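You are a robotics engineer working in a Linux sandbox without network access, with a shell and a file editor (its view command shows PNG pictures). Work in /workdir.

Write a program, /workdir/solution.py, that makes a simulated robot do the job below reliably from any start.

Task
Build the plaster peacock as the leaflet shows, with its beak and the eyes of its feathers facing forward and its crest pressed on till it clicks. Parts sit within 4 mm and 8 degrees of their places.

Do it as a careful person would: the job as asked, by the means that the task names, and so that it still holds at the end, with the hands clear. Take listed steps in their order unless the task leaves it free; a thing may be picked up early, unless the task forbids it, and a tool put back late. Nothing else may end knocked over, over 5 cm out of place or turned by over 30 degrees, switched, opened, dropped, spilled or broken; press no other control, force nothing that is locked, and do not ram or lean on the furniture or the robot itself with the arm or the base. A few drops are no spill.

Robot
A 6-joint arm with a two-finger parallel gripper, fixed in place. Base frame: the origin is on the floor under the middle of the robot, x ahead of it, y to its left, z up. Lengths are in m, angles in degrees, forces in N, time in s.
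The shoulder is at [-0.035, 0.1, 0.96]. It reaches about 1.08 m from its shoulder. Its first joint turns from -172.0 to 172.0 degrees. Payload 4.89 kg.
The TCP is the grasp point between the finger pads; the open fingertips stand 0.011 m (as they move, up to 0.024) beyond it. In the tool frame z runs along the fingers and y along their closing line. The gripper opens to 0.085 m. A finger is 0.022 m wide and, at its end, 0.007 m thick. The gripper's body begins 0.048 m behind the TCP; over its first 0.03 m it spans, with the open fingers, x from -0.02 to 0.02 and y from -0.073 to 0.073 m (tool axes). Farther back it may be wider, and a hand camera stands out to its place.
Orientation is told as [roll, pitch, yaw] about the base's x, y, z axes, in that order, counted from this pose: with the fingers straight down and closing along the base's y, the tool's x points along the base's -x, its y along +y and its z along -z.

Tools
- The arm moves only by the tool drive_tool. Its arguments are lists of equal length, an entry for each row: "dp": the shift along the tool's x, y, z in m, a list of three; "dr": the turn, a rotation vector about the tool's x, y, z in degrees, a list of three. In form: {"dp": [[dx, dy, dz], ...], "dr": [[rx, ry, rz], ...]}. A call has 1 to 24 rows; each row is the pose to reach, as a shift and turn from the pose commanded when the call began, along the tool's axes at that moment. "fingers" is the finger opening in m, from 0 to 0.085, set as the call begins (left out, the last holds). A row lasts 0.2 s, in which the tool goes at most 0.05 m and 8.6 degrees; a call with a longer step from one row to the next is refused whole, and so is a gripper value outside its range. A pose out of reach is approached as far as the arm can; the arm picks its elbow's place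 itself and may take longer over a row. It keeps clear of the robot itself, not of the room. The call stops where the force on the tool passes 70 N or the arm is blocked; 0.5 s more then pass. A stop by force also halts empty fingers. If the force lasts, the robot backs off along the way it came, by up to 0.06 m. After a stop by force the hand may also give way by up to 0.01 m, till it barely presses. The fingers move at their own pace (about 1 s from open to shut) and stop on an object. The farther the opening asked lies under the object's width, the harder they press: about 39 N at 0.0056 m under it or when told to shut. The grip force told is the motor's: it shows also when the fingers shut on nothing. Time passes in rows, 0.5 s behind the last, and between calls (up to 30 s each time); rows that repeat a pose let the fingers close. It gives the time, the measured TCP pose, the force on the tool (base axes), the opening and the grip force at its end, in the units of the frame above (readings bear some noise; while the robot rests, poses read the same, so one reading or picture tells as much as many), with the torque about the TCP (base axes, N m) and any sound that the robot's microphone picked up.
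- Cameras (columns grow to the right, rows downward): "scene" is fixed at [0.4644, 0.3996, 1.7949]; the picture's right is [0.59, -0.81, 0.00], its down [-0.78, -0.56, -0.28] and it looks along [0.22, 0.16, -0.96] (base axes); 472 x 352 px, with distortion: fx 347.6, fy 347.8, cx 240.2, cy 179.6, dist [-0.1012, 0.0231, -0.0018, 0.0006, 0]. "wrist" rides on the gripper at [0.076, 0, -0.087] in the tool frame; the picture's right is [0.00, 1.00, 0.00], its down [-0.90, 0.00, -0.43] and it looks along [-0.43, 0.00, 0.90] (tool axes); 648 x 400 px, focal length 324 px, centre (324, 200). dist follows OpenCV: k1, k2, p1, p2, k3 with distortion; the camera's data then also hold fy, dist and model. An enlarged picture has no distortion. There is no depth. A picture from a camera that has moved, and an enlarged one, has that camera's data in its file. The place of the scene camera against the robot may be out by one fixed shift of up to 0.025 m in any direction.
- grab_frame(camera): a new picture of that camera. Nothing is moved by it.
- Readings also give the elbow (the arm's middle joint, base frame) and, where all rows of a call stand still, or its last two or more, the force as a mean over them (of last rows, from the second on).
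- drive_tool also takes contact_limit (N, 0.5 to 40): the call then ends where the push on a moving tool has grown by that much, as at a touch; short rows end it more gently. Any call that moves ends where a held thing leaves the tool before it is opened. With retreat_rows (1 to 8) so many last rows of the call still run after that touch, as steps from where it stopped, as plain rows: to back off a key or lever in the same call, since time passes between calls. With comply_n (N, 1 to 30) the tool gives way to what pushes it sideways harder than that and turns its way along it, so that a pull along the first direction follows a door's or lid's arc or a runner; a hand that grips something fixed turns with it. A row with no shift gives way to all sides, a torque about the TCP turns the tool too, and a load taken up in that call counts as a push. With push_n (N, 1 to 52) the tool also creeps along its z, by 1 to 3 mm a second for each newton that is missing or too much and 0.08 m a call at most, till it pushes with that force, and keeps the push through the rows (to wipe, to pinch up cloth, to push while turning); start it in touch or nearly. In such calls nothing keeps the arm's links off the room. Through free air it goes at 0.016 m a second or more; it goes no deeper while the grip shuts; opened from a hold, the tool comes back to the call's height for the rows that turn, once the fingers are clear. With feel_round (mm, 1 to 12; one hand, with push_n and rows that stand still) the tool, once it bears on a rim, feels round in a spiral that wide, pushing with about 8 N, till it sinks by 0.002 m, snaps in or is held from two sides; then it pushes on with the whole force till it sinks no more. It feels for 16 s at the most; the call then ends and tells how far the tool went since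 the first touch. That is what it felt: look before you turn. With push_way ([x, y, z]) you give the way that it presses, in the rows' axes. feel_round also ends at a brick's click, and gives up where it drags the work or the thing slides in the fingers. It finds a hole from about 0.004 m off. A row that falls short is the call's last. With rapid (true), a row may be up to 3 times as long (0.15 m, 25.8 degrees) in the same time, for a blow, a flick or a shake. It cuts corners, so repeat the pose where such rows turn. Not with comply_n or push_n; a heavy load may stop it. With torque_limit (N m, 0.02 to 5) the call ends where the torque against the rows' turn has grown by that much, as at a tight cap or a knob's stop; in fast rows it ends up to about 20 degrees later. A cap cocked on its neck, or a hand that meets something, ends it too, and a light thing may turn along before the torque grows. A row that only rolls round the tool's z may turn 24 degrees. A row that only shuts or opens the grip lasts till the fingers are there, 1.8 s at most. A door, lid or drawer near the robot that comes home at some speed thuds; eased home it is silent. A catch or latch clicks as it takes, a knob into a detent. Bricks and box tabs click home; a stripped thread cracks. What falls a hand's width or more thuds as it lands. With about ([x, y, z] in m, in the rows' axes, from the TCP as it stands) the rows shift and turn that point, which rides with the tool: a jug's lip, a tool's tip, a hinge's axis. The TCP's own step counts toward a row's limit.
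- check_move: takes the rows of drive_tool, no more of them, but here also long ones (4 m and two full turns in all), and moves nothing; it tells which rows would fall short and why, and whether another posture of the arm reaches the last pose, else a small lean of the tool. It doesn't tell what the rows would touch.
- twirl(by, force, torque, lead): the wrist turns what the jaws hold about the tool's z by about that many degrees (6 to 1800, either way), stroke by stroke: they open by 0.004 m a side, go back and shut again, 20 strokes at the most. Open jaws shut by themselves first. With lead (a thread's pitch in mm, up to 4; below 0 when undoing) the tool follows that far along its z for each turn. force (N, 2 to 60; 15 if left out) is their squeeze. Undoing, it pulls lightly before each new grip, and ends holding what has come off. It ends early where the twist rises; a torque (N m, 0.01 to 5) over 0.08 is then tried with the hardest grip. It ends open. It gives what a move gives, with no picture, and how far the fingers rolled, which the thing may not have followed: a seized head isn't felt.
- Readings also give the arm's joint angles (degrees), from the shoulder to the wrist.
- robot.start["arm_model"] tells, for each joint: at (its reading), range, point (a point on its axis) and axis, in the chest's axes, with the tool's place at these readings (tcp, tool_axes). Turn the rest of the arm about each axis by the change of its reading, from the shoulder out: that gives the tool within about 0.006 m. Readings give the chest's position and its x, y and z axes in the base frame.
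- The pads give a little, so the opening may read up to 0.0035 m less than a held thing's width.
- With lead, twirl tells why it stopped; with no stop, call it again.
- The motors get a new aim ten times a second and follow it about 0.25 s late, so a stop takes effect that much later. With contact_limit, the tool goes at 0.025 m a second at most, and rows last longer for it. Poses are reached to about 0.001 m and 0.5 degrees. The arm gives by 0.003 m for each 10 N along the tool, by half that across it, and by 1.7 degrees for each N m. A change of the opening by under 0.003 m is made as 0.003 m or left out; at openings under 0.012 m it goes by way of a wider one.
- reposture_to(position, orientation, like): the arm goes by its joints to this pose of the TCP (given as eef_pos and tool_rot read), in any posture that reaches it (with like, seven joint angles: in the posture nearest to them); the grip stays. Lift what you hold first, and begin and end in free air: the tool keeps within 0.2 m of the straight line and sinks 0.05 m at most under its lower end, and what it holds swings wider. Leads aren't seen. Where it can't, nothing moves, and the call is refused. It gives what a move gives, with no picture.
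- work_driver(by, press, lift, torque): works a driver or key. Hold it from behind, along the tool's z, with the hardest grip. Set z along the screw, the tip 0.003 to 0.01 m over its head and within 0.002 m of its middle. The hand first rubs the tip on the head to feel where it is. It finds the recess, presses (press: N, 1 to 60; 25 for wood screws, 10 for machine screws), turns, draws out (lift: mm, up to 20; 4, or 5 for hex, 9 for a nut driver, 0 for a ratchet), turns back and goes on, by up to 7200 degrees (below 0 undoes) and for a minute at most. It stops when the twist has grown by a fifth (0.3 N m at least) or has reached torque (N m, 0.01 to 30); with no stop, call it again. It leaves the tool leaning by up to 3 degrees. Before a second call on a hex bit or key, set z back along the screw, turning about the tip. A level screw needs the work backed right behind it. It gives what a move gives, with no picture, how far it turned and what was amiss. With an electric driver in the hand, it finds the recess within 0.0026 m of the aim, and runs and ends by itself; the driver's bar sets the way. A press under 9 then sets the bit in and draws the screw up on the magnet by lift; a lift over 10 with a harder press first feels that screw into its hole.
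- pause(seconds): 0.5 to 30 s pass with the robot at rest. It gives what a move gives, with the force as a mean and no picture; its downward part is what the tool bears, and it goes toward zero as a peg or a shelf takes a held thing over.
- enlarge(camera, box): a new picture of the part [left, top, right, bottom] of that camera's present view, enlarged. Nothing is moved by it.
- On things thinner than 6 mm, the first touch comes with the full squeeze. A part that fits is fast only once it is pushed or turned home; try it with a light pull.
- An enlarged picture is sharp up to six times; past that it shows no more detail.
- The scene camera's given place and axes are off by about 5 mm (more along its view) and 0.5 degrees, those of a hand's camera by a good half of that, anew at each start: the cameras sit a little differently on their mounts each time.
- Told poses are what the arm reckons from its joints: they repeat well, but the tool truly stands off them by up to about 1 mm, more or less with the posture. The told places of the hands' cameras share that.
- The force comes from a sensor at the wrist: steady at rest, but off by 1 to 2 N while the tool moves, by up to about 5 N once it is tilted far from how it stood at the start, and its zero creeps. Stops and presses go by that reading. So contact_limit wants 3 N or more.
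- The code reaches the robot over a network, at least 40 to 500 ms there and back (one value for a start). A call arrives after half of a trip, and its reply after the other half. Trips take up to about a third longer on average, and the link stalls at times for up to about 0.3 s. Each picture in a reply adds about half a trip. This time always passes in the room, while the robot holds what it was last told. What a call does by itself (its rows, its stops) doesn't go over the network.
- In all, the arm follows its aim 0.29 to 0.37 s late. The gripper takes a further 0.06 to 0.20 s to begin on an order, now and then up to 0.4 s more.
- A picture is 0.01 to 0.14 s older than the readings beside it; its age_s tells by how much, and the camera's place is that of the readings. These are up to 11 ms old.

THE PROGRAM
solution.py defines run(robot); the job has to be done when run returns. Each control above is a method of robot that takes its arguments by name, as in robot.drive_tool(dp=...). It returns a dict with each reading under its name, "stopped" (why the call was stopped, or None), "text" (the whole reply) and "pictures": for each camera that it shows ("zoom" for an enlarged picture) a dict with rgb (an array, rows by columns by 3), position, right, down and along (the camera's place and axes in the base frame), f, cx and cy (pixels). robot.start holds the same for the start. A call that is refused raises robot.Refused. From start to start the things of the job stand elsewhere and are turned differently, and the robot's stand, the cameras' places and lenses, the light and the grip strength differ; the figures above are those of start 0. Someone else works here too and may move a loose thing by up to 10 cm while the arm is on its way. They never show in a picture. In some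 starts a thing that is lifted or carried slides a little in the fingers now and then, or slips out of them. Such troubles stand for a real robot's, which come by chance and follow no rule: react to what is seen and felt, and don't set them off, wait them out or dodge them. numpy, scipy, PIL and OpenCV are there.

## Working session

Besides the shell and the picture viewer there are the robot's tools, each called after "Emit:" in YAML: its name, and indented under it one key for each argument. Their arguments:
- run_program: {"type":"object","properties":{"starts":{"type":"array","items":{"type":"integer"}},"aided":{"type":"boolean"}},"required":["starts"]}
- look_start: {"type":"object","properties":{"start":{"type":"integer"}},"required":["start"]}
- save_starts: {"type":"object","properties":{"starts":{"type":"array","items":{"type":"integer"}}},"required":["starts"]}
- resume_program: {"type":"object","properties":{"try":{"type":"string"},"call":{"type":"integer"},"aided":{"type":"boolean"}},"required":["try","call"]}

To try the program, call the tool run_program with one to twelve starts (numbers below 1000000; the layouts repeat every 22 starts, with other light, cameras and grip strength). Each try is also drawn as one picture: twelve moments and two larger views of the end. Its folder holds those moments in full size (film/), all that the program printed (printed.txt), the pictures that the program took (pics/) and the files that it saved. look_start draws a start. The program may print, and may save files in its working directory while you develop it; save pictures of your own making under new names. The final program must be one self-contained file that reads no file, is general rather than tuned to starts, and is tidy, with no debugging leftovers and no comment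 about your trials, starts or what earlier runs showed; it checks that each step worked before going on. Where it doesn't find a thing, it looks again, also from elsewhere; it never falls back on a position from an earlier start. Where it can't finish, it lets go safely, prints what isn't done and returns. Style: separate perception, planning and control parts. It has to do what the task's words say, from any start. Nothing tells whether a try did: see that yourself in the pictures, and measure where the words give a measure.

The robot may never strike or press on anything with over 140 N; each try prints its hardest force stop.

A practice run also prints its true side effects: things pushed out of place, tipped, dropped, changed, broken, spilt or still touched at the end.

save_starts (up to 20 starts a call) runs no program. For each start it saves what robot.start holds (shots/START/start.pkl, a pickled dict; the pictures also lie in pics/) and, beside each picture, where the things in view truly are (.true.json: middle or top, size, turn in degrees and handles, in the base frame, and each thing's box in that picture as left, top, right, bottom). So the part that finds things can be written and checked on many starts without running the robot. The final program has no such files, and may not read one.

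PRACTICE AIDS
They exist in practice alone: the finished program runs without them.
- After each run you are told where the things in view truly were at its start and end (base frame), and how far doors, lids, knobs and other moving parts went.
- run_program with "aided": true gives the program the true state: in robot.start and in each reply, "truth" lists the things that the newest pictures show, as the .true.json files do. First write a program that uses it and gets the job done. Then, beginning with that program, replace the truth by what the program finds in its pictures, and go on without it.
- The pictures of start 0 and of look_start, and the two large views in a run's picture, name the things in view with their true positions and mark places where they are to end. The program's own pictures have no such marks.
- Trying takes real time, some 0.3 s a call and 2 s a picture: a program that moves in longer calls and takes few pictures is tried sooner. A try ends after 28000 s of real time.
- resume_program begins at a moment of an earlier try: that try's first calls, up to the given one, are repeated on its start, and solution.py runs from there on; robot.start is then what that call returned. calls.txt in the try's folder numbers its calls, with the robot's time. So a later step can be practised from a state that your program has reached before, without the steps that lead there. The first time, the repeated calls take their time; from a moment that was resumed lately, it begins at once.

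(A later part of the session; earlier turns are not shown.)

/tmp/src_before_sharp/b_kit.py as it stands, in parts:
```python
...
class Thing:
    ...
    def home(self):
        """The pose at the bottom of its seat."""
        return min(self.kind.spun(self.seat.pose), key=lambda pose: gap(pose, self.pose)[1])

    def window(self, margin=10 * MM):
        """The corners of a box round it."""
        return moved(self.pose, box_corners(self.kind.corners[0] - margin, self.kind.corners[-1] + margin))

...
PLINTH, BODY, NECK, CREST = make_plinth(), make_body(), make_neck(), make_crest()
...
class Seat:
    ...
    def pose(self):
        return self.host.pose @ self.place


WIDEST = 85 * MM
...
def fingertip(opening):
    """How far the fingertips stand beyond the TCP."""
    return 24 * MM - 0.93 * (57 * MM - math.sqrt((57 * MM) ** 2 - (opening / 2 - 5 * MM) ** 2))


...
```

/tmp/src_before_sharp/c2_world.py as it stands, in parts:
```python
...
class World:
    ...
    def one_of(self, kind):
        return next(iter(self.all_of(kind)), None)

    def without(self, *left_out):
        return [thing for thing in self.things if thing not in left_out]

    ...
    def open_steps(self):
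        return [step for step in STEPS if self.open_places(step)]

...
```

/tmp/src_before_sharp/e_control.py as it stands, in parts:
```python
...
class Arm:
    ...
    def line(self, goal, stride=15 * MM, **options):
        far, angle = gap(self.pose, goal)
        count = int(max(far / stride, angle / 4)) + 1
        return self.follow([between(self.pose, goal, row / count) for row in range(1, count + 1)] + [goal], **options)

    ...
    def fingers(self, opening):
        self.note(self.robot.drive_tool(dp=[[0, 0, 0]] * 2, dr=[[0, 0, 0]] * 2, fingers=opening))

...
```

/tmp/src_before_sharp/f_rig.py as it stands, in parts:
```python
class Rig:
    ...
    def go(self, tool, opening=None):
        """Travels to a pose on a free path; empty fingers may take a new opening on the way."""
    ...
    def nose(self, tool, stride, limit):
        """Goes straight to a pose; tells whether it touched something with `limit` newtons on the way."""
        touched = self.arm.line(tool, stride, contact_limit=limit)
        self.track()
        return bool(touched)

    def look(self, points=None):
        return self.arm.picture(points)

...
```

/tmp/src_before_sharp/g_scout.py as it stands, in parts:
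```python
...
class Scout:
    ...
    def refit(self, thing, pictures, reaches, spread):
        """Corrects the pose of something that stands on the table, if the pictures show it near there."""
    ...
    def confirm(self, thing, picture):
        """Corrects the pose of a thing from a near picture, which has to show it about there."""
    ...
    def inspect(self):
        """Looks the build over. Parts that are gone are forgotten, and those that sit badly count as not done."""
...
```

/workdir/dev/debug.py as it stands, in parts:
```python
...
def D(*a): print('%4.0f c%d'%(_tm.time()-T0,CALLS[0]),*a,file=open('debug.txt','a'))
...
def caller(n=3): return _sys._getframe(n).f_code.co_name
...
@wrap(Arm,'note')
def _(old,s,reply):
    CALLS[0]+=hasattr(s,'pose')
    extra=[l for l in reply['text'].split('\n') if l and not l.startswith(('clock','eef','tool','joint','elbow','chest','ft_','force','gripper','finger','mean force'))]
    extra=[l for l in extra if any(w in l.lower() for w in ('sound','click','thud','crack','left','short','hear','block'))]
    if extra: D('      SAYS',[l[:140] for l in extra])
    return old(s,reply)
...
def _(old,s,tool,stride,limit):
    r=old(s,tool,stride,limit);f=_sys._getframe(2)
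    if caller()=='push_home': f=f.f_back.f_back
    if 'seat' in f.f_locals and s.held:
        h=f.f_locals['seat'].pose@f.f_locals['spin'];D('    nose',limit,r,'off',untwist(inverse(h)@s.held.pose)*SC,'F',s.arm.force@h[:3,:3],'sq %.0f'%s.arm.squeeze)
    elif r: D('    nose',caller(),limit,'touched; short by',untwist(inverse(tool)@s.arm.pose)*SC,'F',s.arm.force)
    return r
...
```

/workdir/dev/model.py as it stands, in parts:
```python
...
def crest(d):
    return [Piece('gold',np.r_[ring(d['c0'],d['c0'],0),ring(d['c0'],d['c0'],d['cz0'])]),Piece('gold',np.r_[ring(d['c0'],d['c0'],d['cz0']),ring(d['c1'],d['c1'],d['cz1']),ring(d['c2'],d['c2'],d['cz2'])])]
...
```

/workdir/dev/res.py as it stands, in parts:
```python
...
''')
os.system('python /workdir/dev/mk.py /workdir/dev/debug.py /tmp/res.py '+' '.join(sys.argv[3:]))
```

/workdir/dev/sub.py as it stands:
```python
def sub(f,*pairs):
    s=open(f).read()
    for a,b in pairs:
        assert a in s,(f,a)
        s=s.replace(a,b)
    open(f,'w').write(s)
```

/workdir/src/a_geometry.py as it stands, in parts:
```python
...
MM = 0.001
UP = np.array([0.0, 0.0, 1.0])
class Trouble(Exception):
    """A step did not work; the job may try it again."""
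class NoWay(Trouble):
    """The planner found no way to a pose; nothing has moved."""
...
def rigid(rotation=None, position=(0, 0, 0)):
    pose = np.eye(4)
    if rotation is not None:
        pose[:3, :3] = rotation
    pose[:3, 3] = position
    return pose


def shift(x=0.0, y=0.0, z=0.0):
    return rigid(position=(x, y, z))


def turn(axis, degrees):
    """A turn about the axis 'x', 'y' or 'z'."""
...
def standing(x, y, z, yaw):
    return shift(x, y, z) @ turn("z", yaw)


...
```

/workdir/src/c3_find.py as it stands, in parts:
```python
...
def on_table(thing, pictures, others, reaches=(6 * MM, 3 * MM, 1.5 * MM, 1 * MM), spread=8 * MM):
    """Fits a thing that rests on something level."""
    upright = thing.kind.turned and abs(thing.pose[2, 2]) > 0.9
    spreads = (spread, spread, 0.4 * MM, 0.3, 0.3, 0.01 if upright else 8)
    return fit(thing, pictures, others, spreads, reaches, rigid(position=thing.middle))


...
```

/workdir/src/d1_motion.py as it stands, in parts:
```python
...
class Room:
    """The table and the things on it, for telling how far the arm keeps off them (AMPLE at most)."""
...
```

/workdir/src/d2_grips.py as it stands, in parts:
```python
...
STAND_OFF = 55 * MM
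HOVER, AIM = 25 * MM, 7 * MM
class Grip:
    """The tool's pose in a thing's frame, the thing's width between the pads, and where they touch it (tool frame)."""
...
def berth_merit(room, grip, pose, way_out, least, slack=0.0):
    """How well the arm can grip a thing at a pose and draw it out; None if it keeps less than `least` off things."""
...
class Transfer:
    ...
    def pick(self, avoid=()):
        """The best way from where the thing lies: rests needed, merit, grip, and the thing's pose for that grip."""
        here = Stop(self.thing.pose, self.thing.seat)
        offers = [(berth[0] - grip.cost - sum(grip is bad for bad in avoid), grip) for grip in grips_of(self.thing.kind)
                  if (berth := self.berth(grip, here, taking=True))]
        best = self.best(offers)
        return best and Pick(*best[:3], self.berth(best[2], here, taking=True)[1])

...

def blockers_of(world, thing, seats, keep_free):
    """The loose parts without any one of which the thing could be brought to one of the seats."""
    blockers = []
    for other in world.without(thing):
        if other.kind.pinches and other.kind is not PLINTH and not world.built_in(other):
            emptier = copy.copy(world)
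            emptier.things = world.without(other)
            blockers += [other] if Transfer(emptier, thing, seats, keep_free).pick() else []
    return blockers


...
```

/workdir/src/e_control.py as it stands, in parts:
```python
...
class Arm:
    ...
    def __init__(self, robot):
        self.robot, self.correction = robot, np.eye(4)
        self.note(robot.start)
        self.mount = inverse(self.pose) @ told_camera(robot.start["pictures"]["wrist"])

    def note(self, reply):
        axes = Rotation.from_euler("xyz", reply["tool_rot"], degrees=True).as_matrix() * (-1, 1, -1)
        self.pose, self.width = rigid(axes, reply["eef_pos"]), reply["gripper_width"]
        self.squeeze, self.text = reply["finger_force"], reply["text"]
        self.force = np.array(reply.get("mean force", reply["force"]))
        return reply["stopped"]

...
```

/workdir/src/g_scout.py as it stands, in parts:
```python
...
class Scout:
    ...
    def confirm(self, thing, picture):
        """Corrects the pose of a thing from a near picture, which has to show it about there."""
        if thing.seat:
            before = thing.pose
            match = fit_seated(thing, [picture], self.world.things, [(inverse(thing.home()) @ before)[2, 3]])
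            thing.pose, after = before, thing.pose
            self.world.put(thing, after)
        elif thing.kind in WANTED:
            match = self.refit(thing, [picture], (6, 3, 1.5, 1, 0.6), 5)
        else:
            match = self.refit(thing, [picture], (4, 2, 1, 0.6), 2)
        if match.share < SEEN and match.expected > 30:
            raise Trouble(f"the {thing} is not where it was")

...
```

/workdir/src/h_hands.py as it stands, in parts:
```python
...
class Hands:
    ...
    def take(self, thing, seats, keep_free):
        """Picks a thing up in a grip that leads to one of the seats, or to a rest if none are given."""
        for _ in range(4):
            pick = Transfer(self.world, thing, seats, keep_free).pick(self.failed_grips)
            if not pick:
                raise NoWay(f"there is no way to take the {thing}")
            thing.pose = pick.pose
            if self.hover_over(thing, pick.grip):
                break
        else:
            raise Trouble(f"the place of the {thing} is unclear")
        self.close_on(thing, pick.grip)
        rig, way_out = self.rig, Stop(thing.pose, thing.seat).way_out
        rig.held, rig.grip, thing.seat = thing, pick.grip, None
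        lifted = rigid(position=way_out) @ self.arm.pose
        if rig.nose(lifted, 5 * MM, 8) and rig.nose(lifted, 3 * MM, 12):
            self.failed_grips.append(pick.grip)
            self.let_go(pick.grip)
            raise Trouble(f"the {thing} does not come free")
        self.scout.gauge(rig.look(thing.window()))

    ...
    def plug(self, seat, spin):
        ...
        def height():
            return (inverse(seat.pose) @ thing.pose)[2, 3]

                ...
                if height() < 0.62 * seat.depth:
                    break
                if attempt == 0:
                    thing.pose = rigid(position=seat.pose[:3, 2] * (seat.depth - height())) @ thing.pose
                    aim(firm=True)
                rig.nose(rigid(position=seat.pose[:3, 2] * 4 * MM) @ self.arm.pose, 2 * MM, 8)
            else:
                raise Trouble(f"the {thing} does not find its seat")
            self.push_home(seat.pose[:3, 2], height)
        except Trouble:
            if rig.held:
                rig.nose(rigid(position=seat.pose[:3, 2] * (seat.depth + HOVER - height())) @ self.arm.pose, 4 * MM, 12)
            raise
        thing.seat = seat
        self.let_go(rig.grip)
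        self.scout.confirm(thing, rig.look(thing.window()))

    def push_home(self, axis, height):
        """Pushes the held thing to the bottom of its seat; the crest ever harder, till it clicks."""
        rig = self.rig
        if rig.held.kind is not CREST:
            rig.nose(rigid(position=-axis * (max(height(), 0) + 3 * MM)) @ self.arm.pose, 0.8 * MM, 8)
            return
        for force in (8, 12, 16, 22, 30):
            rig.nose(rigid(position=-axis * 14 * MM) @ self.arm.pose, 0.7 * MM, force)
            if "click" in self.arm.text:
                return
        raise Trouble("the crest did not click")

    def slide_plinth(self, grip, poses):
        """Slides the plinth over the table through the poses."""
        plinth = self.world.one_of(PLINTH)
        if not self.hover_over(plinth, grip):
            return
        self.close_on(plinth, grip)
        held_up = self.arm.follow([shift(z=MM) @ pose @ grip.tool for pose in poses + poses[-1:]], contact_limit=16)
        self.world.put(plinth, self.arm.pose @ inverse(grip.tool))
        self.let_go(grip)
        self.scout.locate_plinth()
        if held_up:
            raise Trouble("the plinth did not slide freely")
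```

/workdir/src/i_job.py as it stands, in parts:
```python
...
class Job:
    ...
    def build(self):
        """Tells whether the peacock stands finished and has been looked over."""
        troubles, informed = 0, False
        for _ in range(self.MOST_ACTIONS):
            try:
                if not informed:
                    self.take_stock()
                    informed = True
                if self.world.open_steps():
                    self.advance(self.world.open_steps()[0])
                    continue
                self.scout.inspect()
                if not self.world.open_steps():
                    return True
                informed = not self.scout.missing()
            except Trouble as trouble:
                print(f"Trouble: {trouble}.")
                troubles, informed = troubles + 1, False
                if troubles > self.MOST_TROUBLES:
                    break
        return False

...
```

View /workdir/runs/020_start3/film.png

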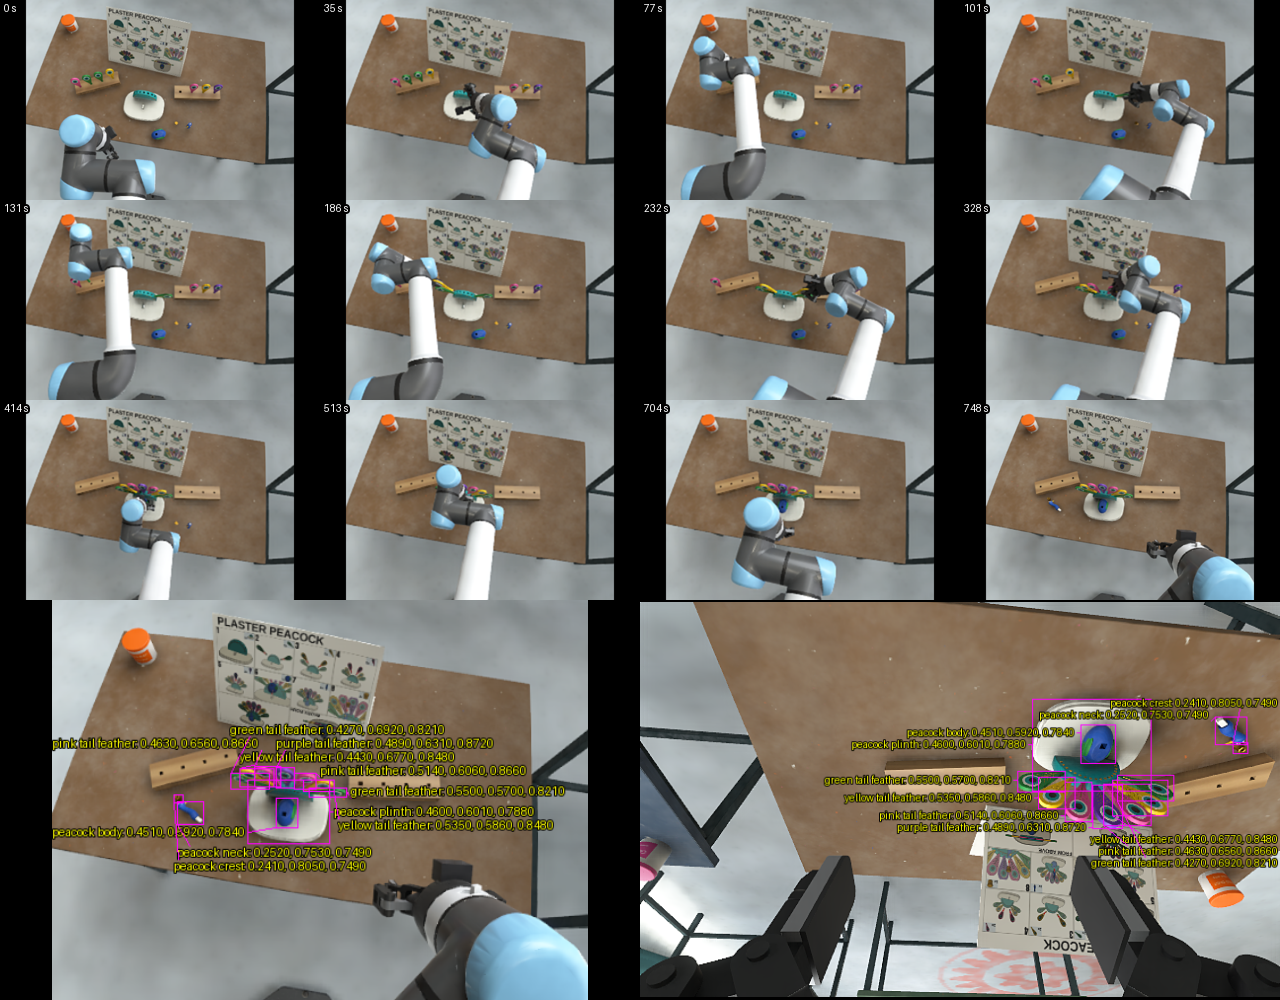

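```bash
cd /workdir; python - <<'E'
exec(open('dev/sub.py').read())
s=open('src/h_hands.py').read()
a=s.index('    def push_home(');b=s.index('    def slide_plinth(')
s=s[:a]+'''    def press(self, crest):
        """Presses the crest down with the shut fingertips, ever harder, till it clicks."""
        rig, arm = self.rig, self.arm
        grip = plan_press(self.world, crest)
        rig.go(crest.pose @ grip.tool @ shift(z=-STAND_OFF), WIDEST / 2)
        self.scout.confirm(crest, rig.look(crest.window()))
        arm.fingers(0.0)
        tool, down = crest.pose @ grip.tool, -crest.home()[:3, 2]
        try:
            arm.line(rigid(position=-down * 12 * MM) @ tool)
            for force in (4, 10, 16, 22, 29, 36):
                if not rig.nose(rigid(position=down * (6 + force / 2) * MM) @ tool, MM, force) or arm.clicked:
                    break
        finally:
            arm.line(rigid(position=-down * 2 * HOVER) @ tool, 8 * MM)
        if not arm.clicked:
            raise Trouble("the crest did not click")

'''+s[b:]
open('src/h_hands.py','w').write(s)
sub('src/h_hands.py',
("            self.push_home(seat.pose[:3, 2], height)\n","            rig.nose(rigid(position=-seat.pose[:3, 2] * (max(height(), 0) + 3 * MM)) @ self.arm.pose, 0.8 * MM, 7)\n"),
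('''        rig.held, rig.grip, thing.seat = thing, pick.grip, None
''','''        rig.held, rig.grip, thing.seat, self.arm.clicked = thing, pick.grip, None, False
'''))
sub('src/e_control.py',("self.robot, self.correction = robot, np.eye(4)","self.robot, self.correction, self.clicked = robot, np.eye(4), False"),
('''        self.squeeze, self.text = reply["finger_force"], reply["text"]
        self.force = np.array(reply.get("mean force", reply["force"]))
''','''        self.squeeze, self.force = reply["finger_force"], np.array(reply.get("mean force", reply["force"]))
        self.clicked |= "click" in reply["text"]
'''))
sub('src/d2_grips.py',('''def blockers_of(''','''def plan_press(world, crest):
    """How to set the shut fingertips on top of the crest, as upright as can be."""
    room = Room(world.without(crest), world.level)
    for tilt in (0, 10, 20):
        options = []
        for spin, side in itertools.product(range(0, 360, 15), (1, -1)):
            tool = standing(0, 0, CREST.corners[-1, 2], spin) @ turn("y", 180 + side * tilt) @ shift(z=-fingertip(0))
            grip = Grip(CREST, tool, 0.0, np.eye(4), 0.0)
            merit = berth_merit(room, grip, crest.pose, UP * HOVER, 4 * MM)
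            options += [] if merit is None else [(merit, grip)]
        if options:
            return max(options, key=lambda option: option[0])[1]
    raise NoWay("there is no way to press the crest")


def blockers_of('''))
sub('src/i_job.py',('''                self.scout.inspect()
                if not self.world.open_steps():
''','''                if not self.rig.arm.clicked:
                    self.hands.press(self.world.one_of(CREST))
                self.scout.inspect()
                if not self.world.open_steps():
'''))
sub('src/c3_find.py',("spreads = (spread, spread, 0.4 * MM, 0.3, 0.3, 0.01 if upright else 8)","spreads = (spread, spread, 0.4 * MM, 0.3, 0.3, 0.01 if upright else min(8, 70 * spread / thing.kind.radius))"))
sub('src/g_scout.py',("self.refit(thing, [picture], (4, 2, 1, 0.6), 2)","self.refit(thing, [picture], (4, 2, 1, 0.6), 1)"))
sub('dev/debug.py',("    if caller()=='push_home': f=f.f_back.f_back\n",""),
("    if extra: D(","    if _sys._getframe(5).f_code.co_name=='nose' and _sys._getframe(7).f_code.co_name=='press': D(reply['text'].replace('\\n','|')[:600],[k for k in reply if 'sou' in k])\n    if extra: D("),
("def _(old,s,reply):\n","def _(old,s,reply):\n    if not hasattr(s,'pose'): return old(s,reply)\n"),
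("    if not hasattr(s,'pose'): return old(s,reply)\n    CALLS[0]+=hasattr(s,'pose')","    if not hasattr(s,'pose'): return old(s,reply)\n    CALLS[0]+=1"),
("_sys._getframe(5).f_code.co_name=='nose' and _sys._getframe(7).f_code.co_name=='press'","'press' in [f.name for f in _tb.extract_stack()]"))
E
python dev/res.py 020_start3; python dev/res.py 020_start3 256
```

```text
[35, 60, 85, 112, 136, 160, 184, 208, 232, 256]
```

Emit:
resume_program:
  try: "020_start3"
  call: 256
  aided: true

```text
start 3: the program ran to its end; ended at 729 s after 125 calls; force stops 0; side effects: none; picture: runs/021_start3/film.png
truly, at the start (base frame, m): peacock plinth middle [0.46, 0.601, 0.788], turned -45.0 degrees; peacock body middle [0.435, 0.433, 0.761], turned -113.0 degrees; peacock neck middle [0.572, 0.376, 0.784], turned -83.0 degrees; green tail feather middle [0.353, 0.842, 0.81], turned -20.0 degrees; yellow tail feather middle [0.751, 0.474, 0.81], turned -37.0 degrees; pink tail feather middle [0.24, 0.884, 0.81], turned -20.0 degrees; purple tail feather middle [0.799, 0.438, 0.81], turned -37.0 degrees; pink tail feather middle [0.703, 0.51, 0.81], turned -37.0 degrees; yellow tail feather middle [0.409, 0.822, 0.81], turned -20.0 degrees; green tail feather middle [0.297, 0.863, 0.81], turned -20.0 degrees; peacock crest middle [0.54, 0.427, 0.749], turned -114.0 degrees
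truly, at the end (base frame, m): peacock plinth middle [0.46, 0.602, 0.788], turned -45.0 degrees; peacock body middle [0.452, 0.593, 0.784], turned -45.0 degrees; peacock neck middle [0.44, 0.582, 0.832], turned -45.0 degrees; green tail feather middle [0.551, 0.571, 0.821], turned -45.0 degrees; yellow tail feather middle [0.443, 0.677, 0.848], turned -45.0 degrees; pink tail feather middle [0.514, 0.606, 0.866], turned -45.0 degrees; purple tail feather middle [0.489, 0.632, 0.872], turned -45.0 degrees; pink tail feather middle [0.463, 0.656, 0.866], turned -45.0 degrees; yellow tail feather middle [0.536, 0.586, 0.848], turned -45.0 degrees; green tail feather middle [0.427, 0.692, 0.821], turned -45.0 degrees; peacock crest middle [0.444, 0.586, 0.879], turned 5.0 degrees
Trouble: the crest did not click.
Trouble: the crest is not where it was.
The green feather does not sit right.
Trouble: the crest did not click.
Not done: the last check.
```

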